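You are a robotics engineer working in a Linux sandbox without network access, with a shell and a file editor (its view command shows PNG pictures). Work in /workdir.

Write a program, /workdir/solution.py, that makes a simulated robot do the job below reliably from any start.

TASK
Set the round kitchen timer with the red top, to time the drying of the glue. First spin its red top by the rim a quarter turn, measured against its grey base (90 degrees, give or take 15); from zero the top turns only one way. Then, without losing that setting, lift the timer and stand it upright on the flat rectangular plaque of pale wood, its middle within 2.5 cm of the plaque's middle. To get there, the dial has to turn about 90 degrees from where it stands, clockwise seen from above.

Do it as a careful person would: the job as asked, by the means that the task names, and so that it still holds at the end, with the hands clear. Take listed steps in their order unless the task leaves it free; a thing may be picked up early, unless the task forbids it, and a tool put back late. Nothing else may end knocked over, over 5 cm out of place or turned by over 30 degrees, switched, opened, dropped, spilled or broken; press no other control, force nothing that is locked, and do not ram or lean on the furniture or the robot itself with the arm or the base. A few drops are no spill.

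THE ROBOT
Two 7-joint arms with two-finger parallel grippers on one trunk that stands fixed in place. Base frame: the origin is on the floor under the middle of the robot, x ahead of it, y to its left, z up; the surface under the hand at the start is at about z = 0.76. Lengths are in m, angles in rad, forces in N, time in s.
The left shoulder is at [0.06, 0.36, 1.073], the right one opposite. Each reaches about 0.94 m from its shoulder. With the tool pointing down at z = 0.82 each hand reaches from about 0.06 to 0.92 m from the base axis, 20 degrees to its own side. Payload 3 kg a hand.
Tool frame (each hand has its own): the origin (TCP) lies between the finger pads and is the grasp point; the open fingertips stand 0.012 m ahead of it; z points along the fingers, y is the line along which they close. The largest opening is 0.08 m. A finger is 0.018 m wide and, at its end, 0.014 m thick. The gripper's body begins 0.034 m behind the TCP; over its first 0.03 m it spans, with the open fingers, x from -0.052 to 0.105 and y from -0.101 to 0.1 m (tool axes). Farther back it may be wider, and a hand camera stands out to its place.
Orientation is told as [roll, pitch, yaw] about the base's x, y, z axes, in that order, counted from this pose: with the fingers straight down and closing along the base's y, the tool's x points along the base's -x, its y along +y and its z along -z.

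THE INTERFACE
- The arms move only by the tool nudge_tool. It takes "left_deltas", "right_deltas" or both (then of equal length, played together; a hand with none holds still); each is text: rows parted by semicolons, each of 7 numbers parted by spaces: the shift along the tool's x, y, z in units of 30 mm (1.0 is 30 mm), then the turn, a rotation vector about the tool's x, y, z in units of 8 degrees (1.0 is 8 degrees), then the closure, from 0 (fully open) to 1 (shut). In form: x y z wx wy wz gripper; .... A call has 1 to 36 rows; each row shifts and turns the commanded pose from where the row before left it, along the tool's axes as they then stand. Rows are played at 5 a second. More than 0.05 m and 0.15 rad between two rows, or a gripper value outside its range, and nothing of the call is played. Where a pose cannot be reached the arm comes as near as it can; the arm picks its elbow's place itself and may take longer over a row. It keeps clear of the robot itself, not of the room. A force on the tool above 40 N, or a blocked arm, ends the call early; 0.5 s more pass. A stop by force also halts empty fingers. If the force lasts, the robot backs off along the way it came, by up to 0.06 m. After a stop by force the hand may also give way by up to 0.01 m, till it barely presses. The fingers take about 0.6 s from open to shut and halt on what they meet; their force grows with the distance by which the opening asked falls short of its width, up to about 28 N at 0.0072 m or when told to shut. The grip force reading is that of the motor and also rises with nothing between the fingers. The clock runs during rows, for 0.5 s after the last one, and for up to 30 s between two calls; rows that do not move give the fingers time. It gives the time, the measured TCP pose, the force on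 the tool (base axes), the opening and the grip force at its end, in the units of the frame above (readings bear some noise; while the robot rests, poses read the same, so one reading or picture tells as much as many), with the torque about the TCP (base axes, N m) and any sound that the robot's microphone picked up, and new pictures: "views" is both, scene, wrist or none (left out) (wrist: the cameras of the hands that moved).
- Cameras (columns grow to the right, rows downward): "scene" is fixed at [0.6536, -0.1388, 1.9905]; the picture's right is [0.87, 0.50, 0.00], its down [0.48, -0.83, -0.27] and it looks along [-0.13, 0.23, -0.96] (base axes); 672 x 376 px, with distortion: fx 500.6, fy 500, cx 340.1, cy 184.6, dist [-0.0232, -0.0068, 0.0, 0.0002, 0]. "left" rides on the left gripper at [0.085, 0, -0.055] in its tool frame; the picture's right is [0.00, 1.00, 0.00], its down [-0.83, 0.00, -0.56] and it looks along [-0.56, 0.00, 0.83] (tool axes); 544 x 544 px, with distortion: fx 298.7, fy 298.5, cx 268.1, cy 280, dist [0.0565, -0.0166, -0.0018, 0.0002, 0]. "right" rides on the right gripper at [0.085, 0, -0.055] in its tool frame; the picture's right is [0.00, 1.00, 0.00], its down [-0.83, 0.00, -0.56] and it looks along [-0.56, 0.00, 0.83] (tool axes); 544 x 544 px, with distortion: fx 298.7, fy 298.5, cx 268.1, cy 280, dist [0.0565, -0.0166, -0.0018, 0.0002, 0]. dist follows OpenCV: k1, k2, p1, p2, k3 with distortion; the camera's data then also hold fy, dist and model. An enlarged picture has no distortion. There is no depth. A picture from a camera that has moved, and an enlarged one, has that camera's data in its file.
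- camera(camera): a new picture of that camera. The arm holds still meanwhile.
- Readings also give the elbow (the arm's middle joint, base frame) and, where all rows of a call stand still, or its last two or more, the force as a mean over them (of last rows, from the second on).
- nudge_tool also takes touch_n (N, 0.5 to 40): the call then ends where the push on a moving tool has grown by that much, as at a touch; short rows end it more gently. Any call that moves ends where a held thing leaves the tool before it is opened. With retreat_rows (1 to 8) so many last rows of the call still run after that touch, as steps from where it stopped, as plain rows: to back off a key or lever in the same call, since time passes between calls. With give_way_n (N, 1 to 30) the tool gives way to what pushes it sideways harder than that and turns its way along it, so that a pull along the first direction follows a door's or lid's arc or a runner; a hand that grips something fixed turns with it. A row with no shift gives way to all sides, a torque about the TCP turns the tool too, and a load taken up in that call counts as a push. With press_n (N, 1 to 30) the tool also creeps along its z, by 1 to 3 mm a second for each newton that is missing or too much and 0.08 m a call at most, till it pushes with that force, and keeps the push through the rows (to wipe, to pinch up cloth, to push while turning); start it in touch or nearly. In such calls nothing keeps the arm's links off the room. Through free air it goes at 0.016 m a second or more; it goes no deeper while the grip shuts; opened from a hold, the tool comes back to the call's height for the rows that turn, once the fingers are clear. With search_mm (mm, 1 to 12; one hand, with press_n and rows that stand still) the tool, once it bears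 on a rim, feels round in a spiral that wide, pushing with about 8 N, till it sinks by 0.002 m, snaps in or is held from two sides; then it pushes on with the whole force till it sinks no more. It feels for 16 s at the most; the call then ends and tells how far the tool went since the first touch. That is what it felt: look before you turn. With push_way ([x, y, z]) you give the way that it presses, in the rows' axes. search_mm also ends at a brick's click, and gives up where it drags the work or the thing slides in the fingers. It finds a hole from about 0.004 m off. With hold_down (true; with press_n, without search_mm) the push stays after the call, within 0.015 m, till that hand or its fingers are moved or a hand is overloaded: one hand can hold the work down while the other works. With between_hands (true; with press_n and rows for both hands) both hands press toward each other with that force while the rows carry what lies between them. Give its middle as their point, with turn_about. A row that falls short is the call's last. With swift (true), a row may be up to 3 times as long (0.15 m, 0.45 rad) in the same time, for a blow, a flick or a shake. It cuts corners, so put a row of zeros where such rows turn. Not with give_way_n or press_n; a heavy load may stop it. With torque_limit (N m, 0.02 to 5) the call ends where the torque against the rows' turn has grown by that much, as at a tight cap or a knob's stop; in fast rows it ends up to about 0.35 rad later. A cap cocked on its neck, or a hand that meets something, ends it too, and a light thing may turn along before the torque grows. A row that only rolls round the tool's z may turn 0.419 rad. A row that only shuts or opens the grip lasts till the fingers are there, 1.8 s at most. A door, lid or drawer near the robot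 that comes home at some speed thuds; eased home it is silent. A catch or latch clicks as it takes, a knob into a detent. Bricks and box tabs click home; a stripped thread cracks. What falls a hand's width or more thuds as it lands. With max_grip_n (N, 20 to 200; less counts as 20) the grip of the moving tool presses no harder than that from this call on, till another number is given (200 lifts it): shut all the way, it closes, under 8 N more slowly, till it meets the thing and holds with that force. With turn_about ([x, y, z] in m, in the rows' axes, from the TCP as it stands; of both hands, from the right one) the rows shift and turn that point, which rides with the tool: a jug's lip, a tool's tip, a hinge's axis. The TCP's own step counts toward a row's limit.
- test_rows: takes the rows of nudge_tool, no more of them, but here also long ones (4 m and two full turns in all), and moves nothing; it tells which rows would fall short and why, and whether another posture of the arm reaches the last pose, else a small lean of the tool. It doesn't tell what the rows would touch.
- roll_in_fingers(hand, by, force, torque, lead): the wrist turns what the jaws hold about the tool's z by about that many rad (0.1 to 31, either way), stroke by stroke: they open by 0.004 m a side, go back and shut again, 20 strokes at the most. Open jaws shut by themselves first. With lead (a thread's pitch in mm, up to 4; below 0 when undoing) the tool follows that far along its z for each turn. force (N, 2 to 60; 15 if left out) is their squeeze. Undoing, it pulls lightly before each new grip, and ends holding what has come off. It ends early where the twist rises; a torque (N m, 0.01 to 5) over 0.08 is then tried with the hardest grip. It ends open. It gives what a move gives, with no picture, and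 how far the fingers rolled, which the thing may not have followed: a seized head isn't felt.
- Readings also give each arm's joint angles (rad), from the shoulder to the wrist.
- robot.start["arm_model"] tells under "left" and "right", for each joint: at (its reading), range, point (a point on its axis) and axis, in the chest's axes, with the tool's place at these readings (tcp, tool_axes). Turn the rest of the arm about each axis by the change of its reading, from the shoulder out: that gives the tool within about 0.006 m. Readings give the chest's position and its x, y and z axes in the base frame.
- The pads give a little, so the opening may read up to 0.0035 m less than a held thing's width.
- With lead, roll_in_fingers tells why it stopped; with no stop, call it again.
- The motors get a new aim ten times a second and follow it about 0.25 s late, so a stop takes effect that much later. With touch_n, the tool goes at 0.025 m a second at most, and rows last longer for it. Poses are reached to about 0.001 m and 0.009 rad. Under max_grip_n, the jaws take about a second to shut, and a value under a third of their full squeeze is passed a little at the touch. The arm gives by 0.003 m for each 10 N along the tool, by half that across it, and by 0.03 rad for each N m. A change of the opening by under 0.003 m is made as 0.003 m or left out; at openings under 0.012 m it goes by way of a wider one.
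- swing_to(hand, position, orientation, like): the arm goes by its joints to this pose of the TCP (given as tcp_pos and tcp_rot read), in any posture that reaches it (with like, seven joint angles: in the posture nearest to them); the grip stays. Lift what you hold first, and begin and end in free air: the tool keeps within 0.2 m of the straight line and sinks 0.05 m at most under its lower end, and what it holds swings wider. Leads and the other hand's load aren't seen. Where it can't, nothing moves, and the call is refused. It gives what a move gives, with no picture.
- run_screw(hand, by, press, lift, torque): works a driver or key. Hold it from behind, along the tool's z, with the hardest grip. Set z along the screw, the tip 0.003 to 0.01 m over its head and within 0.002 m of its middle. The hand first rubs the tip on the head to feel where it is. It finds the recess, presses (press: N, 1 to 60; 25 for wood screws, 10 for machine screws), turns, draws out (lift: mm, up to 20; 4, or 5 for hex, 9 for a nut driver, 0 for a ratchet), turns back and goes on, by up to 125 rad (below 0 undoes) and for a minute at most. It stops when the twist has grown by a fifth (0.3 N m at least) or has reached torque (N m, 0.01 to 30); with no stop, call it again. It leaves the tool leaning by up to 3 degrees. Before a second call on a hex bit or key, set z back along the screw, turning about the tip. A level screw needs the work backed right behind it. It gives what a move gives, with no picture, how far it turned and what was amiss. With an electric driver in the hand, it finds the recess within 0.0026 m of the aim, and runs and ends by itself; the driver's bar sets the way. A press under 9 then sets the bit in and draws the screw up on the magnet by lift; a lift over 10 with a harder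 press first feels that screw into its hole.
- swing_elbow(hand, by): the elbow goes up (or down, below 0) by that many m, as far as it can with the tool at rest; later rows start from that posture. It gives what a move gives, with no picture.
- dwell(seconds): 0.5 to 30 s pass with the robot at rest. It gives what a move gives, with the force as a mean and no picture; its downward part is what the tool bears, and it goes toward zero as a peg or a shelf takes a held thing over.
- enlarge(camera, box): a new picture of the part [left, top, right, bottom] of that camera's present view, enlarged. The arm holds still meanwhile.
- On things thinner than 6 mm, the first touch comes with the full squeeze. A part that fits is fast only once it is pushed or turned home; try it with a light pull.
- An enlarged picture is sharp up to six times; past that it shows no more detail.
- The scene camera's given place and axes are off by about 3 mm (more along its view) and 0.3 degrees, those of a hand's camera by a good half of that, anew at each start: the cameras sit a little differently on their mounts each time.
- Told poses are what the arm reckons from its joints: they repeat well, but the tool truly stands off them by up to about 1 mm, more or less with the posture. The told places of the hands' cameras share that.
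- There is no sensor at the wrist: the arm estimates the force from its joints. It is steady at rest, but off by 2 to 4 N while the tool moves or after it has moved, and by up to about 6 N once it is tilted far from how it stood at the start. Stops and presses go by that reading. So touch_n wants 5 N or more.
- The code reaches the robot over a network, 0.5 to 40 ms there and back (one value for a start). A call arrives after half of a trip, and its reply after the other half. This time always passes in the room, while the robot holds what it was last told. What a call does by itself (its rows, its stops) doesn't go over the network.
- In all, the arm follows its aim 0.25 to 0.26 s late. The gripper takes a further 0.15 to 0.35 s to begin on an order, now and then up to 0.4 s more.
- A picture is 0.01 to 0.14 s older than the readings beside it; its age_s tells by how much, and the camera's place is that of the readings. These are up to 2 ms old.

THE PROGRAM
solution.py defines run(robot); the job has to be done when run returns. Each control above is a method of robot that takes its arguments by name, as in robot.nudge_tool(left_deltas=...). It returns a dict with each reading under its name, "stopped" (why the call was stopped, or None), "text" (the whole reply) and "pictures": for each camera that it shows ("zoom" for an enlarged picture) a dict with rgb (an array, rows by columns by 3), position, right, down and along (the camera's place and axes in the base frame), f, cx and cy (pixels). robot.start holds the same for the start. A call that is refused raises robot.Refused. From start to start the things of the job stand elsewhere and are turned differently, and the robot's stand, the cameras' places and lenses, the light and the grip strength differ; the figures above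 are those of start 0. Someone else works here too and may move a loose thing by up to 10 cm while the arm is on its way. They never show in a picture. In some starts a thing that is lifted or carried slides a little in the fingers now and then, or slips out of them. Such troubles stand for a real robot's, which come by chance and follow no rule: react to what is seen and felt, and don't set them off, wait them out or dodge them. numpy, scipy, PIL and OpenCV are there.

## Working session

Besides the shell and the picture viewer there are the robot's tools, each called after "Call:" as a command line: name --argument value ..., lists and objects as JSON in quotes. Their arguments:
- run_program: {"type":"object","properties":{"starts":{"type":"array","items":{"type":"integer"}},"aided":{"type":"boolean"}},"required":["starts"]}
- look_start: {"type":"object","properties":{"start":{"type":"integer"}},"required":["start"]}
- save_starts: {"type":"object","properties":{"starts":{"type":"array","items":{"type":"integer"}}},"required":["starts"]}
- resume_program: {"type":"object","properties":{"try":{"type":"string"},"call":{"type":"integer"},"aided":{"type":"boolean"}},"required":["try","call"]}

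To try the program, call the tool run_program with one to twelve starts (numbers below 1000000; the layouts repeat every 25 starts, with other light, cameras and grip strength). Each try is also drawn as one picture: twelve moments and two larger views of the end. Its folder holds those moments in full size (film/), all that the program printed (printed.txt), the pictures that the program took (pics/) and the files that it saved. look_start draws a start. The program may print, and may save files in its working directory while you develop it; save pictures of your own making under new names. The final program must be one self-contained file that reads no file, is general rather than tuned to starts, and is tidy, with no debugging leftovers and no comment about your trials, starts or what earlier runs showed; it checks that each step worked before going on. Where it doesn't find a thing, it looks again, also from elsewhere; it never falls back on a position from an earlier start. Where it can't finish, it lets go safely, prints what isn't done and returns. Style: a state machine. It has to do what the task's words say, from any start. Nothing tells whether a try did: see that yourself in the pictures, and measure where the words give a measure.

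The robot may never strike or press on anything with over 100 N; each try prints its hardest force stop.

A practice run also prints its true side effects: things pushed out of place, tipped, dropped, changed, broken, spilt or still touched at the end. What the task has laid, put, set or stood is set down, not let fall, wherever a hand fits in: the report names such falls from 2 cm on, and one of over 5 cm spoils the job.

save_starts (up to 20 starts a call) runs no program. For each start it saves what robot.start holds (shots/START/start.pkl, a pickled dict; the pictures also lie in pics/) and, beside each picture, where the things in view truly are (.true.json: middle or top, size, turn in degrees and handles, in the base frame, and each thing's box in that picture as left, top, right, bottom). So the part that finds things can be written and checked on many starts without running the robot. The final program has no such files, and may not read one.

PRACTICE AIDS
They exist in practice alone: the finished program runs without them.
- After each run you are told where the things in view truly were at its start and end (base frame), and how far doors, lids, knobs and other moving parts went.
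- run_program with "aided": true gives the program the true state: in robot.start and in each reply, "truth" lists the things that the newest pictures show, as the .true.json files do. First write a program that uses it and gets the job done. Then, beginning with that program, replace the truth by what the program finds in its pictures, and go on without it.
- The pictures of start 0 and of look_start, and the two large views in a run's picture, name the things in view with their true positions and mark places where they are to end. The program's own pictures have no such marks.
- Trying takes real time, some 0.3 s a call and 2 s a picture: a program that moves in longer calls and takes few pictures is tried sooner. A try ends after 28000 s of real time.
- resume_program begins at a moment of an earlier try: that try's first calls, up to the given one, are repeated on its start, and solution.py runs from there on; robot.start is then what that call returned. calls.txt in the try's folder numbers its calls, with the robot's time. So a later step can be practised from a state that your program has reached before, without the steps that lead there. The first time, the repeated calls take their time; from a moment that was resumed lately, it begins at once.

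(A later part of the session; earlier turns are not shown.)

```bash
cd /workdir && md5sum solution.py final_v3.py && ls runs | tail -30 && cat rd.py
```

```text
7a5fa44a2259738288e4b0535a2b51aa  solution.py
7a5fa44a2259738288e4b0535a2b51aa  final_v3.py
026_start213
026_start25
026_start300
026_start311
026_start50
027_start400
027_start401
027_start402
027_start403
027_start404
027_start405
027_start406
027_start407
027_start408
027_start409
027_start410
027_start411
028_start412
028_start413
028_start414
028_start415
028_start416
028_start417
028_start418
028_start419
028_start420
028_start421
028_start422
028_start423
029_start424
import sys, json, glob, numpy as np
from PIL import Image
import solution as S
for run in sys.argv[1:]:
    out=[]
    for p in sorted(glob.glob(f'runs/{run}/pics/*_zoom.png')):
        j=json.load(open(p[:-3]+'json')); j['rgb']=np.array(Image.open(p).convert('RGB'))
        v=S.View(j)
        c=v.point_at(v.size/2, 0.80)
        t=S.measure_timer(v, S.Timer(S.at_height(c,0.76)))
        if t is None: out.append(p.split('/')[-1][:3]+' none'); continue
        z,m=S.find_zero(v,t),S.find_mark(v,t)
        d=lambda a:'-' if a is None else f'{np.degrees(a):.0f}'
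        out.append(f"{p.split('/')[-1][:3]} {np.round(t.foot*1000).astype(int)} z{d(z)} m{d(m)} s{d(None if z is None or m is None else S.wrap(m-z))}")
    print(run); print('  '+'\n  '.join(out))
```

```bash
cd /workdir && cat solution.py
```

```text
"""Set the kitchen timer by a quarter turn, then stand it on the wooden plaque.

One hand grips the red top by its rim and turns it while it presses the timer onto the table,
so that the base stays behind. The hand camera then reads the scale against the index mark on
the base, and further strokes make up what is missing. The timer is carried low, gripped across
top and base together, and set down by touch. `Job` is the state machine that does this.
"""
from collections import Counter
from dataclasses import dataclass, field
from enum import Enum, auto

import cv2
import numpy as np
from scipy.optimize import least_squares
from scipy.spatial.transform import Rotation

UP = np.array([0.0, 0.0, 1.0])
TABLE_Z = 0.76

# The timer; heights count from its foot.
RADIUS = 0.0312
CAP_PROFILE = ((RADIUS, 0.0505), (0.0285, 0.0574), (0.0200, 0.0615))  # (radius, height)
BODY_PROFILE = ((RADIUS, 0.0),) + CAP_PROFILE
CAP_HEIGHT = 0.056
SCALE_HEIGHTS = (0.0362, 0.0505)
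MARK_HEIGHTS = (0.025, 0.031)

PLAQUE_SIZE = (0.12, 0.07)
PLAQUE_THICKNESS = 0.009


# ---------------------------------------------------------------------------- geometry

def wrap(angle):
    """The same angle between -pi and pi."""
    return (angle + np.pi) % (2 * np.pi) - np.pi


def heading(angle):
    """The level unit vector at this azimuth."""
    return np.array([np.cos(angle), np.sin(angle), 0.0])


def azimuth(vector):
    return float(np.arctan2(vector[1], vector[0]))


def apart(a, b):
    """The level distance between two points."""
    return float(np.hypot(a[0] - b[0], a[1] - b[1]))


def at_height(point, z):
    return np.array([point[0], point[1], z])


def leaning(lean):
    """The rotation matrix for a lean, which is a rotation vector about the base's x and y."""
    return Rotation.from_rotvec([lean[0], lean[1], 0.0]).as_matrix()


def rings(profile, count=72):
    """Points on the circles of a turned profile."""
    angles = np.linspace(0, 2 * np.pi, count, endpoint=False)
    return np.vstack([np.column_stack([r * np.cos(angles), r * np.sin(angles), np.full(count, z)])
                      for r, z in profile])


CAP_POINTS = rings(CAP_PROFILE)
BODY_POINTS = rings(BODY_PROFILE)


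@dataclass
class Timer:
    """Where the timer is: the middle of its foot, and how it leans."""
    foot: np.ndarray
    lean: np.ndarray = field(default_factory=lambda: np.zeros(2))

    @property
    def tilt(self):
        return float(np.linalg.norm(self.lean))

    def place(self, points):
        """Points of the timer in the base frame."""
        return self.foot + np.asarray(points) @ leaning(self.lean).T

    def on_axis(self, height):
        return self.place(UP * height)


@dataclass
class Plaque:
    """The middle of the plaque's top, the azimuth of its length, and how well it was seen."""
    middle: np.ndarray
    turn: float
    quality: float


class View:
    """A picture with its camera, which `shift` moves from its told place."""

    def __init__(self, picture, shift=0.0):
        self.rgb = np.asarray(picture["rgb"])
        self.position = np.asarray(picture["position"], float) + shift
        self.axes = np.array([picture[name] for name in ("right", "down", "along")], float)
        self.focal = np.array([picture["f"], picture.get("fy", picture["f"])], float)
        self.centre = np.array([picture["cx"], picture["cy"]], float)
        self.dist = np.asarray(picture.get("dist", np.zeros(5)), float)
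        self.size = np.array(self.rgb.shape[1::-1])
        self.open = np.ones(self.rgb.shape[:2], np.float32)  # 0 where something is in the way

    def project(self, points):
        """The pixels of points; those far out of view come to lie outside the picture."""
        local = (np.asarray(points) - self.position) @ self.axes.T
        x, y = (np.clip(local[..., i] / np.maximum(local[..., 2], 1e-4), -1.4, 1.4) for i in (0, 1))
        k1, k2, p1, p2, k3 = self.dist
        r2 = x * x + y * y
        radial = 1 + r2 * (k1 + r2 * (k2 + r2 * k3))
        bent = np.stack([x * radial + 2 * p1 * x * y + p2 * (r2 + 2 * x * x),
                         y * radial + 2 * p2 * x * y + p1 * (r2 + 2 * y * y)], -1)
        return bent * self.focal + self.centre

    def point_at(self, pixel, z):
        """Where a pixel's ray meets the level z, or None."""
        bent = ((np.asarray(pixel, float) - self.centre) / self.focal).reshape(1, 1, 2)
        ray = np.append(cv2.undistortPoints(bent, np.eye(3), self.dist), 1.0) @ self.axes
        if ray[2] > -0.1 or z > self.position[2]:
            return None
        return self.position + ray * (z - self.position[2]) / ray[2]

    def pixels_per_metre(self, point):
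        return self.focal[0] / max((point - self.position) @ self.axes[2], 0.02)

    def sample(self, image, grid):
        """The image's values at a grid of points; 0 outside the picture."""
        pixels = self.project(grid).astype(np.float32)
        return cv2.remap(image, pixels[..., 0], pixels[..., 1], cv2.INTER_LINEAR)

    def hide(self, points, margin=4):
        """Take what lies behind the hull of these points as unseen."""
        hull = cv2.convexHull(self.project(points).round().astype(np.int32))
        cv2.fillConvexPoly(self.open, hull, 0.0)
        cv2.polylines(self.open, [hull], True, 0.0, 2 * margin)

    def log_colour(self, blur=0.8):
        return np.log(cv2.GaussianBlur(self.rgb.astype(np.float32), (0, 0), blur) + 6)


# ---------------------------------------------------------------------------- seeing the timer

def redness(view):
    """High on red; about zero on grey and on wood, in any light."""
    red, green, blue = cv2.split(view.log_colour())
    return red - green - np.abs(green - blue)


def red_outlines(view):
    """The convex outlines of the compact red patches, without thin stripes that hang on them."""
    count, labels, stats, _ = cv2.connectedComponentsWithStats((redness(view) > 0.35).astype(np.uint8))
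    for label in range(1, count):
        area = stats[label, cv2.CC_STAT_AREA]
        if area < 40:
            continue
        width = max(3, int(0.07 * np.sqrt(area)) | 1)
        disc = cv2.getStructuringElement(cv2.MORPH_ELLIPSE, (width, width))
        patch = cv2.morphologyEx((labels == label).astype(np.uint8), cv2.MORPH_OPEN, disc)
        contours, _ = cv2.findContours(patch, cv2.RETR_EXTERNAL, cv2.CHAIN_APPROX_NONE)
        if contours:
            yield cv2.convexHull(max(contours, key=cv2.contourArea))[:, 0].astype(np.float32)


def spot_timer(view, table_z):
    """The red patch most like the timer's top, as its likeness from 0 to 1 and the timer (or None)."""
    best = (0.0, None)
    for outline in red_outlines(view):
        cap = view.point_at((outline.min(0) + outline.max(0)) / 2, table_z + CAP_HEIGHT)
        if cap is None or len(outline) < 5:
            continue
        timer = Timer(at_height(cap, table_z))
        model = cv2.convexHull(view.project(timer.place(CAP_POINTS)).astype(np.float32))
        shared = cv2.intersectConvexConvex(outline, model)[0]
        likeness = shared / (cv2.contourArea(outline) + cv2.contourArea(model) - shared)
        if likeness > best[0]:
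            best = (likeness, timer)
    return best


def fit_cap(view, outline, guess, may_lean=False, near_side=False):
    """Fit the red top's shape to its outline; gives the timer and the typical misfit in m.

    With `near_side` only the edge toward the hand camera counts, as between the fingers the far
    edge is out of view or mirrors the hand.
    """
    angles = np.linspace(np.pi, 2 * np.pi, 40) if near_side else np.linspace(0, 2 * np.pi, 72, endpoint=False)
    ways = np.column_stack([np.cos(angles), np.sin(angles)])
    tips = outline[(outline @ ways.T).argmax(0)]
    whole = np.all((tips > 2) & (tips < view.size - 3), axis=1)
    if whole.mean() < 0.6:
        return guess, np.inf
    ways, extent = ways[whole], (tips * ways).sum(1)[whole] + 0.3
    cap = guess.on_axis(CAP_HEIGHT)
    per_mm = view.pixels_per_metre(cap) / 1000

    def posed(x):
        lean = guess.lean + x[3:] / 30 if may_lean else guess.lean
        return Timer(cap + x[:3] / 1000 - leaning(lean) @ UP * CAP_HEIGHT, lean)

    def misfit(x):
        return ((view.project(posed(x).place(CAP_POINTS)) @ ways.T).max(0) - extent) / per_mm

    x = np.zeros(5 if may_lean else 3)
    for loss in ("soft_l1", "cauchy"):
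        x = least_squares(misfit, x, loss=loss, f_scale=0.3, max_nfev=40).x
    return posed(x), float(np.percentile(np.abs(misfit(x)), 70)) / 1000


def measure_timer(view, guess):
    """The timer in a close view of its whole top, or None."""
    outline = max(red_outlines(view), key=cv2.contourArea, default=None)
    if outline is None:
        return None
    timer, misfit = fit_cap(view, outline, Timer(guess.foot))
    tilted, tilted_misfit = fit_cap(view, outline, timer, may_lean=True)
    if tilted.tilt > np.radians(4) and tilted_misfit < 0.5 * misfit:
        timer, misfit = tilted, tilted_misfit
    return timer if misfit < 0.0008 else None


def measure_between_fingers(view, guess):
    """The timer where it is at or between the fingers, or None."""
    outline = max(red_outlines(view), key=cv2.contourArea, default=None)
    if outline is None:
        return None
    timer, misfit = fit_cap(view, outline, guess, near_side=True)
    return timer if misfit < 0.0015 else None


# ---------------------------------------------------------------------------- reading the dial

AZIMUTH_STEP = np.radians(0.5)
HEIGHT_STEP = 0.00025


def arc(x, y, rx, ry, start, end):
    return [(x + rx * np.cos(a), y + ry * np.sin(a)) for a in np.radians(np.linspace(start, end, 16))]


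# Strokes of the numerals in a box from -1 to 1 each way. The scale has no number at 30 minutes.
NUMERALS = {
    "0": arc(0, 0, 1, 1, 0, 180) + arc(0, 0, 1, 1, 180, 360),
    "1": [(-0.9, 0.6), (0.1, 1), (0.1, -1), (-1.1, -1), (1.1, -1)],
    "2": arc(0, 0.5, 0.95, 0.5, 170, -35) + [(-1, -0.8), (-1, -1), (1.2, -1)],
    "4": [(0.6, -1.1), (0.6, 1), (-1.2, -0.5), (1.3, -0.5)],
    "5": [(1, 1), (-0.75, 1), (-0.85, 0.05)] + arc(0, -0.35, 1.05, 0.65, 135, -155),
}
NUMBERED_MINUTES = (0, 10, 20, 40, 50)


def draw_scale():
    """The scale's ink, unrolled counterclockwise from zero, with its top row first."""
    fine = 8
    columns = round(2 * np.pi / AZIMUTH_STEP)
    rows = round((SCALE_HEIGHTS[1] - SCALE_HEIGHTS[0]) / HEIGHT_STEP)
    ink = np.zeros((rows * fine, columns * fine), np.uint8)

    def stroke(minute, points, width):
        along, height = np.array(points).T
        for lap in (0, 2 * np.pi):
            column = (np.radians(6 * minute) + lap + along / RADIUS) / AZIMUTH_STEP + 0.5
            pixels = np.column_stack([column, (SCALE_HEIGHTS[1] - height) / HEIGHT_STEP]) * fine
            cv2.polylines(ink, [pixels.round().astype(np.int32)], False, 255, round(width / HEIGHT_STEP * fine))

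    for minute in range(60):
        top, width = (0.0414, 0.0004) if minute % 5 else (0.0430, 0.0006)
        stroke(minute, [(0, SCALE_HEIGHTS[0]), (0, top)], width)
    for minute in NUMBERED_MINUTES:
        number = str(minute)
        for place, numeral in enumerate(number):
            middle = (place - (len(number) - 1) / 2) * 0.0042
            stroke(minute, [(middle + 0.0013 * x, 0.0468 + 0.0023 * y) for x, y in NUMERALS[numeral]], 0.0009)
    return cv2.resize(ink, (columns, rows), interpolation=cv2.INTER_AREA).astype(np.float32) / 255


SCALE_INK = draw_scale()


def unroll(view, image, timer, angles, heights):
    """The image on the timer's side, with a row for each height and a column for each azimuth."""
    angle, height = np.meshgrid(angles, heights)
    return view.sample(image, timer.place(np.stack([RADIUS * np.cos(angle), RADIUS * np.sin(angle), height], -1)))


def facing_angles(view, timer):
    """The azimuths on the timer's side that are turned toward the camera."""
    facing = azimuth(leaning(timer.lean).T @ (view.position - timer.foot))
    return facing + np.arange(-104, 105) * AZIMUTH_STEP


def find_zero(view, timer):
    """The azimuth of the scale's zero, or None where the scale can't be read."""
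    slack = 4
    angles = facing_angles(view, timer)
    heights = SCALE_HEIGHTS[1] - (np.arange(slack, len(SCALE_INK) - slack) + 0.5) * HEIGHT_STEP
    band = unroll(view, view.rgb[..., 0].astype(np.float32), timer, angles, heights)
    paper = cv2.blur(cv2.morphologyEx(band, cv2.MORPH_CLOSE, np.ones((1, 15))), (9, 1)) + 1
    ink = cv2.GaussianBlur(1 - band / paper, (0, 0), 1.2)
    scale = cv2.GaussianBlur(np.hstack([SCALE_INK, SCALE_INK[:, :len(angles) - 1]]), (0, 0), 1.4)
    match = cv2.matchTemplate(scale, ink, cv2.TM_CCOEFF_NORMED).max(0)
    best = int(match.argmax())
    rivals = np.abs(wrap((np.arange(len(match)) - best) * AZIMUTH_STEP)) > np.radians(9)
    if match[best] < 0.55 or match[best] - match[rivals].max() < 0.015:
        return None
    return wrap(angles[0] - best * AZIMUTH_STEP)


def find_mark(view, timer):
    """The azimuth of the red index mark on the base, or None where it is not in view."""
    angles = facing_angles(view, timer)
    strip = unroll(view, redness(view), timer, angles, np.linspace(*MARK_HEIGHTS, 12))
    level = np.median(strip, axis=0)
    level = np.convolve(level - np.median(level), np.ones(5) / 5, "same")
    red = np.flatnonzero(level > level.max() / 2)
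    if level.max() < 0.25 or red[0] < 3 or red[-1] > len(angles) - 4:
        return None
    if (red[-1] - red[0]) * AZIMUTH_STEP > np.radians(10):
        return None
    return wrap(angles[red].mean())


# ---------------------------------------------------------------------------- seeing the plaque

CLEARLY_SEEN = 0.72  # the least quality of a plaque in a close view


class WoodMap:
    """A view laid flat on the level of the plaque's top, which tells wood from the grey table."""
    RIM = 0.014  # the width of the strip round the plaque that is to be free of wood

    def __init__(self, view, middle, half_sizes, step):
        self.step = step
        xs, ys = (middle[i] + np.arange(-half_sizes[i], half_sizes[i], step) for i in (0, 1))
        x, y = np.meshgrid(xs, ys, indexing="ij")
        self.grid = np.stack([x, y, np.full_like(x, middle[2])], -1)
        blur = np.clip(0.5 * step * view.pixels_per_metre(middle), 0.8, 2.5)
        self.colour = view.sample(view.log_colour(blur), self.grid)
        framed = view.sample(np.ones_like(view.open), self.grid) > 0.99
        seen = view.sample(view.open, self.grid) > 0.99
        red, green, blue = cv2.split(self.colour)
        yellow = (red + green) / 2 - blue
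        grey = np.percentile(yellow[seen], 20) if seen.any() else 0.0
        wood = np.clip((yellow - grey - 0.10) / 0.12, 0, 1) * seen
        self.framed = framed & ~self.floor((wood > 0.3) | ~framed)
        self.seen = seen & self.framed
        self.wood = np.float32(wood * self.seen)

    def floor(self, wooden):
        """The wood that is too wide to be the plaque: the floor, seen past the table's edge.
< truncated lines 358-630 >
... anew, and DECIDE goes on from
    what is seen. So a short turn, a slip or a thing that was moved is made good on the next round.
    """

    def __init__(self, robot):
        self.robot = robot
        self.hands = [Hand(robot, "left"), Hand(robot, "right")]
        self.hand = self.hands[0]
        self.visits = Counter()
        self.timer = None
        self.plaque = None
        self.candidates = []  # what looked like the plaque from afar
        self.rejected = []  # places where a close look showed none
        self.setting = 0.0  # the dial's turn against the base: as read, or as expected after a stroke
        self.is_set = False
        self.stroke = 0.0
        self.press = FIRST_PRESS
        self.table_spot = None  # where the timer last stood on the bare table
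        self.goal = None  # where its foot is being carried
        self.in_hand = None  # its foot in the tool's frame while it is carried

    def run(self):
        state = State.SURVEY
        while state is not State.DONE:
            self.visits[state] += 1
            if self.visits[state] > MOST_VISITS or self.hand.knocks > MOST_KNOCKS:
                state = State.GIVE_UP
            try:
                state = getattr(self, state.name.lower())()
            except self.robot.Refused as refusal:
                print(f"The robot refused a call in {state.name}: {refusal}")
                state = State.DONE if state is State.GIVE_UP else State.GIVE_UP

    # ------------------------------------------------------------------------ finding the things

    def survey(self):
        """With both hands out of the way, find the timer and the plaque from afar."""
        for hand in self.hands:
            hand.park()
        self.timer, self.candidates = None, []
        found = self.note(View(self.robot.camera(camera="scene")["pictures"]["scene"]))
        return State.CHECK_PLAQUE if found else State.SEARCH

    def search(self):
        """Look over the table with the hand cameras, for what the scene camera didn't show."""
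        for hand in self.hands:
            for x, y in ((0.42, 0.25), (0.42, 0.0), (0.58, 0.0), (0.58, 0.25)):
                hand.move(np.array([x, y * hand.sign, 1.08]), yaw=0.0)
                if self.note(hand.look()):
                    hand.park()
                    return State.CHECK_PLAQUE
            hand.park()
        self.rejected.clear()
        return State.SURVEY if self.visits[State.SEARCH] < MOST_SEARCHES else State.GIVE_UP

    def note(self, view):
        """Take in what a wide view shows; tells whether timer and plaque have both been spotted."""
        likeness, timer = spot_timer(view, TABLE_Z)
        if likeness > 0.65 and self.in_reach(timer.foot):
            self.timer = timer
            view.hide(timer.place(BODY_POINTS), margin=2)
        self.candidates += [plaque for plaque in spot_plaques(view, TABLE_Z) if self.in_reach(plaque.middle)
                            and all(apart(plaque.middle, place) > 0.04 for place in self.rejected)]
        return bool(self.timer and self.candidates)

    def in_reach(self, point):
        return any(hand.reaches(point) for hand in self.hands)

    def check_plaque(self):
        """Choose the hand, and have it take a close look at the likeliest plaque."""
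        candidate, foot = self.candidates[0], self.timer.foot
        self.hand = min(self.hands, key=lambda hand: (
            not hand.reaches(foot), max(apart(hand.shoulder, foot), apart(hand.shoulder, candidate.middle))))
        self.overlook(candidate.middle, self.hand.outward(candidate.middle))
        view = self.hand.look()
        likeness, timer = spot_timer(view, TABLE_Z)
        if likeness > 0.5:
            view.hide(timer.place(BODY_POINTS))
        self.plaque = find_plaque_near(view, candidate, least_framed=0.7)
        if self.plaque is None:
            self.rejected.append(candidate.middle)
            return State.SURVEY
        return State.LOCATE

    def locate(self):
        """Bring the open hand over the timer, and measure where the timer stands."""
        hand, foot = self.hand, self.timer.foot
        if not hand.reaches(foot):
            return State.SURVEY
        hand.rise_to(foot[2] + HOVER)
        hand.move(foot + UP * HOVER)
        if self.inspect_timer() is None:
            hand.rise_to(TABLE_Z + OVERVIEW)
            likeness, timer = spot_timer(hand.look(), TABLE_Z)
            if likeness < 0.5:
                return State.SURVEY
            self.timer = timer
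            return State.LOCATE
        if not self.over_timer():
            return State.LOCATE
        return State.CALIBRATE if hand.camera_shift is None else State.READ_DIAL

    def calibrate(self):
        """Find how the camera sits on its mount, from two sides of the timer on the table."""
        hand, first, axes = self.hand, self.timer.foot, self.hand.axes
        hand.move(hand.position, hand.yaw + np.copysign(2.0, hand.middle_yaw(first) - hand.yaw))
        if self.inspect_timer() is None:
            return State.LOCATE
        second = self.timer.foot
        equations = np.vstack([(axes - hand.axes)[:2], hand.axes[2]])
        shift = np.linalg.lstsq(equations, np.r_[(second - first)[:2], TABLE_Z - second[2]], rcond=None)[0]
        if np.linalg.norm(shift[:2]) < 0.008:  # else the timer was moved between the two looks
            hand.camera_shift = shift
            self.timer.foot = second + hand.axes @ shift
            self.table_spot = self.timer.foot.copy()
        return State.LOCATE

    def overlook(self, point, yaw):
        """Raise the hand to where its camera sees the surroundings of a point."""
        self.hand.rise_to(TABLE_Z + OVERVIEW)
        self.hand.move(at_height(point - 0.02 * heading(yaw), TABLE_Z + OVERVIEW), yaw)

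    def inspect_timer(self):
        """Measure the timer under the hand; gives the enlarged view, or None if it isn't there."""
        view = self.hand.look()
        likeness, guess = spot_timer(view, self.timer.foot[2])
        close = self.hand.zoom(view, guess.on_axis(0.04), 0.05) if likeness > 0.5 else None
        timer = close and measure_timer(close, guess)
        if timer is None:
            return None
        self.timer = timer
        return close

    def over_timer(self):
        return apart(self.hand.position, self.timer.foot) < 0.008

    # ------------------------------------------------------------------------ setting the dial

    def read_dial(self):
        """Turn the camera to the index mark, and read the scale against it."""
        detours = iter(np.radians([0, 70, -70, 140, -140]))  # from where the mark is expected
        for _ in range(8):
            view = self.inspect_timer()
            if view is None or not self.over_timer():
                break
            zero, mark = find_zero(view, self.timer), find_mark(view, self.timer)
            if zero is not None and mark is not None:
                self.setting = TARGET + wrap(mark - zero - TARGET)
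                return State.DECIDE
            yaw = self.hand.yaw + 1.0 if zero is None else zero + self.setting + next(detours, 0) + np.pi
            self.hand.move(self.timer.foot + UP * HOVER, yaw)
        return State.LOCATE

    def decide(self):
        """Choose the next step from how the timer stands and what its dial reads."""
        timer = self.timer
        on_table = timer.foot[2] < TABLE_Z + 0.006 and timer.tilt < np.radians(7)
        least, most = GOOD_ON_TABLE if on_table else GOOD_ON_PLAQUE
        self.is_set = least < self.setting < most
        if on_table:
            self.table_spot = at_height(timer.foot, TABLE_Z)
            return State.GRIP_BODY if self.is_set else State.GRIP_DIAL
        return State.VERIFY if self.is_set and timer.tilt < np.radians(4) else State.GRIP_BODY

    def grip_dial(self):
        """Take the red top by its rim, with the wrist wound up for the stroke."""
        missing = TARGET - self.setting
        self.stroke = missing + STROKE_SLACK if missing > 0 else missing
        yaw = self.hand.outward(self.timer.foot) + self.stroke / 2
        return State.TURN if self.take(DIAL_GRIP, yaw, self.press + SQUEEZE_OVER_PRESS) else State.RELEASE

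    def turn(self):
        """Turn the top while pressing the base onto the table.

        A stroke falls short where the base turns along. So the next one presses harder, unless
        this one was stopped or pushed the fingers down the rim.
        """
        hand, height = self.hand, self.hand.position[2]
        firm = hand.roll(self.stroke, self.press) and height - hand.position[2] < 0.004
        self.press = float(np.clip(self.press + (PRESS_STEP if firm else -PRESS_STEP), *PRESS_RANGE))
        self.setting = TARGET
        return State.RELEASE

    def take(self, height, yaw, squeeze):
        """Shut the fingers on the timer at this height; tells whether they hold it."""
        hand, timer = self.hand, self.timer
        if not hand.move(timer.on_axis(HOVER), yaw, timer.lean):
            return False
        if not hand.move(timer.on_axis(height), yaw, timer.lean, step=0.01, touch_n=8):
            return False
        seen = measure_between_fingers(hand.look(), timer)
        if seen is None or apart(seen.foot, timer.foot) > 0.005:
            return False
        return hand.shut(squeeze)

    def release(self):
        """Open the fingers and draw them clear."""
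        self.hand.open()
        self.timer.foot[2] = np.clip(self.timer.foot[2], TABLE_Z, PLAQUE_Z)
        self.hand.rise_to(self.timer.foot[2] + HOVER)
        return State.LOCATE

    # ------------------------------------------------------------------------ moving the timer

    def grip_body(self):
        """Take the timer across top and base together, so that neither turns against the other."""
        return State.LIFT if self.take(BODY_GRIP, self.along_plaque(), FULL_SQUEEZE) else State.RELEASE

    def along_plaque(self):
        """The yaw at which the camera has one end of the plaque before it."""
        middle = self.hand.middle_yaw(self.plaque.middle)
        return middle + wrap(2 * (self.plaque.turn - middle)) / 2

    def lift(self):
        """Lift the timer upright: for the plaque if it is set, else for the table to be set there."""
        if not self.is_set:
            self.goal = self.table_spot
        elif self.hand.reaches(self.plaque.middle):
            self.goal = self.plaque.middle
        else:  # halfway, for the other hand to take over
            self.goal = at_height((self.timer.foot + self.plaque.middle) / 2, TABLE_Z)
        self.in_hand = np.array([0.0, 0.0, BODY_GRIP])
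        self.bring_foot_to(at_height(self.timer.foot, CARRY_Z), step=0.015)
        return State.CARRY

    def carry(self):
        """Check the hold, then carry the timer a stretch toward its goal."""
        if self.check_hold() is None:
            return State.RELEASE
        length = apart(self.goal, self.timer.foot)
        if length < 0.004:
            return State.AIM if self.goal[2] > TABLE_Z else State.SET_DOWN
        stretch = (self.goal - self.timer.foot) / np.ceil(length / 0.13)
        if not self.bring_foot_to(at_height(self.timer.foot + stretch, CARRY_Z), step=0.025):
            self.goal = self.table_spot
        return State.CARRY

    def aim(self):
        """Make sure that the plaque lies under the timer, or follow it to where it is now."""
        view = self.check_hold()
        if view is None:
            return State.RELEASE
        view.hide(self.timer.place(BODY_POINTS))
        plaque = find_plaque_near(view, self.plaque, least_framed=0.35)
        if plaque is None or not self.hand.reaches(plaque.middle):
            self.goal = self.table_spot
            return State.CARRY
        self.plaque, self.goal = plaque, plaque.middle
        return State.SET_DOWN if apart(self.goal, self.timer.foot) < 0.007 else State.CARRY

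    def set_down(self):
        """Lower the timer till it is felt to stand, and seen to be as low as it should be."""
        for_plaque = self.goal[2] > TABLE_Z
        for _ in range(3):
            no_touch = self.bring_foot_to(at_height(self.timer.foot, TABLE_Z - 0.008), step=0.004, touch_n=6)
            if no_touch and for_plaque:  # nothing bears it here
                self.bring_foot_to(at_height(self.timer.foot, CARRY_Z), step=0.015)
                self.goal = self.table_spot
                return State.CARRY
            if self.check_hold() is None or self.timer.foot[2] < self.goal[2] + 0.004:
                break
        if for_plaque:
            return State.RELEASE
        self.hand.open()
        return State.SURVEY

    def bring_foot_to(self, foot, **options):
        """Move the hand so that the held timer stands upright there; tells whether it got there."""
        hand = self.hand
        arrived = hand.move(foot - tool_axes(hand.yaw, UPRIGHT) @ self.in_hand, **options)
        self.timer = Timer(hand.position + hand.axes @ self.in_hand)
        return arrived

    def check_hold(self):
        """See how the timer sits in the fingers; gives the view, or None if they have lost it."""
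        hand = self.hand
        if not hand.holding:
            return None
        view = hand.look()
        seen = measure_between_fingers(view, self.timer)
        if seen is not None:
            self.timer = seen
            self.in_hand = hand.axes.T @ (seen.foot - hand.position)
        return view

    # ------------------------------------------------------------------------ ending

    def verify(self):
        """With the hand clear, see that the timer stands on the middle of the plaque."""
        foot = self.timer.foot
        self.overlook(foot, self.along_plaque())
        view = self.hand.look()
        likeness, timer = spot_timer(view, PLAQUE_Z)
        if likeness < 0.5 or apart(timer.foot, foot) > 0.015:
            return State.LOCATE
        view.hide(self.timer.place(BODY_POINTS))
        plaque = find_plaque_near(view, self.plaque, least_framed=0.7)
        if plaque is None:
            return State.SURVEY
        self.plaque = plaque
        if apart(foot, plaque.middle) > PLACED_WITHIN:
            return State.GRIP_BODY
        print(f"Done: the dial reads {np.degrees(self.setting):.0f} degrees, and the timer stands "
              f"{1000 * apart(foot, plaque.middle):.0f} mm from the middle of the plaque.")
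        return State.DONE

    def give_up(self):
        """Tell what is left to do, set down what is held, and take the hand away."""
        if not self.is_set:
            print("Not done: the dial is not set to a quarter turn.")
        print("Not done: the timer is not seen to stand on the middle of the plaque.")
        hand = self.hand
        if hand.holding:
            hand.move(at_height(hand.position, TABLE_Z + BODY_GRIP - 0.008), step=0.004, touch_n=6)
        hand.open()
        hand.rise_to(TABLE_Z + OVERVIEW)
        return State.DONE


def run(robot):
    Job(robot).run()
```

```bash
cd /workdir && python3 rd.py 027_start403 027_start407 027_start410 027_start411 028_start412 028_start415 028_start417 028_start418 028_start421 028_start422 028_start423
```

```text
027_start403
  010 [456 239 760] z132 m- s-
  013 [456 238 760] z132 m- s-
  017 [456 237 760] z132 m- s-
  020 [456 237 760] z132 m- s-
  022 [456 237 760] z132 m- s-
  026 [457 238 760] z132 m132 s0
  039 [460 243 760] z31 m- s-
  041 [460 243 760] z31 m- s-
  045 [461 242 760] z31 m122 s91
  068 [ 575 -123  769] z32 m- s-
  070 [ 575 -123  769] z32 m- s-
  074 [ 576 -123  768] z32 m122 s90
027_start407
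  010 [533 219 762] z-122 m- s-
  013 [536 218 763] z-121 m- s-
  016 [536 218 763] z-122 m- s-
  019 [536 218 763] z-122 m- s-
  023 [532 216 762] z-122 m-122 s-0
  032 [581 260 762] z-115 m-114 s0
  035 [582 260 762] z-115 m-114 s1
  037 [582 260 762] z-115 m-114 s1
  050 [586 261 762] z144 m- s-
  052 [586 261 762] z144 m- s-
  056 [585 258 762] z144 m-117 s99
  079 [630 -46 771] z146 m- s-
  081 [630 -46 771] z146 m- s-
  085 [631 -49 771] z146 m-116 s97
027_start410
  010 [461 212 761] z124 m- s-
  013 [462 212 761] z124 m- s-
  016 [462 212 761] z124 m- s-
  018 [462 212 761] z124 m- s-
  022 [461 213 761] z125 m125 s0
  031 [503 152 761] z- m- s-
  034 [503 152 761] z121 m- s-
  036 [503 152 761] z121 m- s-
  040 [502 153 760] z121 m121 s0
  053 [503 154 761] z20 m- s-
  055 [503 154 761] z20 m- s-
  059 [503 155 761] z20 m119 s99
  083 [ 649 -142  770] z22 m- s-
  085 [ 649 -142  770] z22 m- s-
  089 [ 648 -141  770] z22 m119 s96
027_start411
  010 [458 143 760] z105 m105 s0
  013 [461 145 760] z105 m- s-
  016 [461 145 761] z105 m- s-
  018 [461 145 761] z105 m- s-
  022 [458 144 760] z105 m106 s0
  036 [460 143 760] z3 m98 s95
  038 [461 143 760] z3 m98 s95
  049 [458 143 760] z5 m99 s94
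  052 [458 143 760] z5 m99 s94
  072 [422 -48 769] z6 m99 s93
  074 [422 -48 769] z6 m99 s93
028_start412
  010 [639  28 758] z-62 m- s-
  013 [638  33 758] z-62 m- s-
  016 [638  32 758] z-62 m- s-
  018 [638  32 758] z-62 m- s-
  022 [641  33 758] z-62 m-62 s0
  036 [640  28 758] z-162 m- s-
  038 [640  28 758] z-162 m- s-
  042 [644  31 759] z-162 m-66 s96
  056 [574  24 758] z-162 m- s-
  059 [574  24 758] z-162 m- s-
  061 [574  25 758] z-162 m- s-
  065 [578  26 758] z-162 m-68 s94
  083 [461  32 767] z-161 m- s-
  085 [461  32 767] z-161 m- s-
  089 [466  33 767] z-161 m-68 s93
028_start415
  010 [524 156 760] z-177 m-177 s0
  013 [521 171 761] z-178 m-178 s1
  016 [520 172 760] z-179 m-178 s1
  020 [523 171 761] z-178 m- s-
  023 [523 170 761] z-178 m- s-
  025 [523 170 761] z-178 m- s-
  029 [520 170 760] z-179 m-179 s0
  042 [523 171 760] z80 m- s-
  044 [523 171 760] z80 m- s-
  047 [522 170 760] z80 m178 s98
  068 [519 -78 770] z81 m- s-
  070 [519 -78 770] z81 m- s-
  074 [517 -79 770] z82 m179 s97
028_start417
  010 [541 118 762] z-169 m-169 s1
  013 [545 181 762] z-169 m-168 s0
  016 [545 182 762] z-168 m- s-
  020 [546 187 762] z-169 m- s-
  023 [546 187 762] z-168 m- s-
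  025 [546 187 762] z-168 m- s-
  029 [547 181 762] z-169 m-168 s0
  042 [545 183 762] z90 m- s-
  044 [545 183 762] z90 m- s-
  047 [548 181 762] z91 m-169 s100
  068 [562 -47 771] z92 m- s-
  070 [562 -47 771] z92 m- s-
  074 [565 -48 771] z92 m-170 s99
028_start418
  010 [592 -22 760] z- m- s-
  013 [557 -22 760] z19 m- s-
  016 [557 -22 760] z19 m- s-
  020 [557 -26 760] z19 m- s-
  023 [556 -25 760] z19 m- s-
  025 [557 -26 760] z19 m- s-
  028 [558 -26 760] z19 m20 s0
  042 [560 -21 760] z-82 m- s-
  044 [560 -21 760] z-82 m- s-
  048 [560 -24 760] z-82 m16 s98
  069 [ 601 -236  769] z-81 m- s-
  071 [ 601 -236  769] z-80 m- s-
  075 [ 602 -240  769] z-80 m16 s95
028_start421
  010 [456 -88 759] z61 m- s-
  013 [454 -87 759] z61 m- s-
  016 [454 -87 759] z61 m- s-
  019 [454 -87 759] z61 m- s-
  022 [454 -90 759] z61 m61 s-0
  036 [458 -88 759] z-42 m- s-
  038 [458 -88 759] z-42 m- s-
  042 [456 -89 759] z-41 m60 s101
  056 [458 -85 759] z-33 m- s-
  058 [458 -85 759] z-33 m- s-
  062 [457 -87 759] z-33 m61 s94
  083 [ 590 -248  768] z-32 m- s-
  085 [ 590 -248  768] z-32 m- s-
  089 [ 590 -251  768] z-32 m60 s92
028_start422
  010 [536 335 761] z-78 m- s-
  013 [537 335 761] z-78 m- s-
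  017 [538 332 760] z-79 m-78 s1
  020 [538 332 761] z-78 m-78 s1
  022 [537 332 761] z-78 m-78 s0
  035 [539 334 761] z-180 m- s-
  037 [539 334 761] z-180 m- s-
  041 [541 331 761] z-179 m-84 s96
  056 [518 226 761] z-173 m- s-
  059 [518 227 761] z-173 m- s-
  061 [518 226 761] z-173 m- s-
  065 [520 223 761] z-172 m-78 s94
  091 [ 426 -164  770] z-172 m- s-
  093 [ 426 -164  770] z-172 m- s-
  097 [ 428 -167  770] z-171 m-79 s92
028_start423
  010 [657 -86 763] z-42 m- s-
  013 [655 -84 763] z-42 m-42 s0
  017 [654 -84 763] z-42 m-42 s0
  019 [654 -84 763] z-42 m-42 s0
  032 [658 -87 762] z-144 m- s-
  034 [658 -87 762] z-144 m- s-
  038 [656 -83 763] z-143 m-42 s102
  051 [660 -84 762] z-136 m- s-
  053 [660 -84 762] z-136 m- s-
  057 [657 -82 763] z-135 m-42 s93
  078 [ 505 -154  772] z-134 m-44 s91
  080 [ 505 -154  772] z-134 m-44 s90
```

```bash
cd /workdir && for r in runs/027_* runs/028_* runs/029_*; do echo "$r $(wc -l < $r/calls.txt) $(cat $r/printed.txt | tr '\n' ' ')"; done; ls runs/028_start422; cat runs/028_start422/calls.txt | cut -c1-220
```

```text
runs/027_start400 62 Done: the dial reads 91 degrees, and the timer stands 2 mm from the middle of the plaque. 
runs/027_start401 65 Done: the dial reads 95 degrees, and the timer stands 2 mm from the middle of the plaque. 
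runs/027_start402 61 Done: the dial reads 92 degrees, and the timer stands 2 mm from the middle of the plaque. 
runs/027_start403 66 Done: the dial reads 90 degrees, and the timer stands 2 mm from the middle of the plaque. 
runs/027_start404 64 Done: the dial reads 94 degrees, and the timer stands 3 mm from the middle of the plaque. 
runs/027_start405 60 Done: the dial reads 97 degrees, and the timer stands 4 mm from the middle of the plaque. 
runs/027_start406 60 Done: the dial reads 97 degrees, and the timer stands 5 mm from the middle of the plaque. 
runs/027_start407 76 Done: the dial reads 97 degrees, and the timer stands 2 mm from the middle of the plaque. 
runs/027_start408 57 Done: the dial reads 94 degrees, and the timer stands 1 mm from the middle of the plaque. 
runs/027_start409 59 Done: the dial reads 98 degrees, and the timer stands 3 mm from the middle of the plaque. 
runs/027_start410 79 Done: the dial reads 96 degrees, and the timer stands 4 mm from the middle of the plaque. 
runs/027_start411 67 Done: the dial reads 93 degrees, and the timer stands 3 mm from the middle of the plaque. 
runs/028_start412 79 Done: the dial reads 93 degrees, and the timer stands 4 mm from the middle of the plaque. 
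runs/028_start413 63 Done: the dial reads 95 degrees, and the timer stands 0 mm from the middle of the plaque. 
runs/028_start414 57 Done: the dial reads 98 degrees, and the timer stands 3 mm from the middle of the plaque. 
runs/028_start415 67 Done: the dial reads 97 degrees, and the timer stands 3 mm from the middle of the plaque. 
runs/028_start416 61 Done: the dial reads 99 degrees, and the timer stands 3 mm from the middle of the plaque. 
runs/028_start417 67 Done: the dial reads 99 degrees, and the timer stands 1 mm from the middle of the plaque. 
runs/028_start418 67 Done: the dial reads 96 degrees, and the timer stands 2 mm from the middle of the plaque. 
runs/028_start419 63 Done: the dial reads 89 degrees, and the timer stands 1 mm from the middle of the plaque. 
runs/028_start420 60 Done: the dial reads 99 degrees, and the timer stands 1 mm from the middle of the plaque. 
runs/028_start421 77 Done: the dial reads 92 degrees, and the timer stands 3 mm from the middle of the plaque. 
runs/028_start422 85 Done: the dial reads 92 degrees, and the timer stands 2 mm from the middle of the plaque. 
runs/028_start423 71 Done: the dial reads 91 degrees, and the timer stands 2 mm from the middle of the plaque. 
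runs/029_start424 61 Done: the dial reads 86 degrees, and the timer stands 6 mm from the middle of the plaque. 
calls.txt
film
film.png
pics
printed.txt
solution.py
1 2.1 s nudge_tool
2 5.3 s nudge_tool
3 5.3 s camera
4 9.7 s nudge_tool
5 9.7 s camera
6 12.9 s nudge_tool
7 12.9 s camera
8 12.9 s enlarge
9 14.2 s nudge_tool
10 14.2 s camera
11 14.2 s enlarge
12 18.0 s nudge_tool
13 18.0 s camera
14 18.0 s enlarge
15 19.0 s nudge_tool
16 19.0 s camera
17 19.0 s enlarge
18 19.1 s camera
19 19.1 s enlarge
20 20.2 s nudge_tool
21 22.6 s nudge_tool
22 22.6 s camera
23 24.8 s nudge_tool
24 27.6 s nudge_tool
25 29.6 s nudge_tool
26 30.9 s nudge_tool
27 31.8 s nudge_tool
28 32.7 s nudge_tool
29 32.7 s camera
30 32.7 s enlarge
31 32.8 s camera
32 32.8 s enlarge
33 37.6 s nudge_tool
34 37.6 s camera
35 37.6 s enlarge
36 43.0 s nudge_tool
37 46.1 s nudge_tool
38 46.1 s camera
39 47.8 s nudge_tool
40 49.2 s nudge_tool
41 49.3 s camera
42 51.3 s nudge_tool
43 52.9 s nudge_tool
44 54.0 s nudge_tool
45 54.9 s nudge_tool
46 54.9 s camera
47 54.9 s enlarge
48 55.9 s nudge_tool
49 55.9 s camera
50 55.9 s enlarge
51 56.0 s camera
52 56.0 s enlarge
53 61.0 s nudge_tool
54 61.0 s camera
55 61.0 s enlarge
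56 66.0 s nudge_tool
57 69.1 s nudge_tool
58 69.1 s camera
59 71.3 s nudge_tool
60 72.7 s nudge_tool
61 72.7 s camera
62 74.4 s nudge_tool
63 74.4 s camera
64 76.2 s nudge_tool
65 76.2 s camera
66 77.9 s nudge_tool
67 77.9 s camera
68 79.5 s nudge_tool
69 79.5 s camera
70 79.5 s camera
71 82.3 s nudge_tool
72 82.3 s camera
73 83.8 s nudge_tool
74 85.2 s nudge_tool
75 86.1 s nudge_tool
76 86.1 s camera
77 86.1 s enlarge
78 86.2 s camera
79 86.2 s enlarge
80 91.6 s nudge_tool
81 91.6 s camera
82 91.6 s enlarge
83 93.4 s nudge_tool
84 98.7 s nudge_tool
85 98.7 s camera
```

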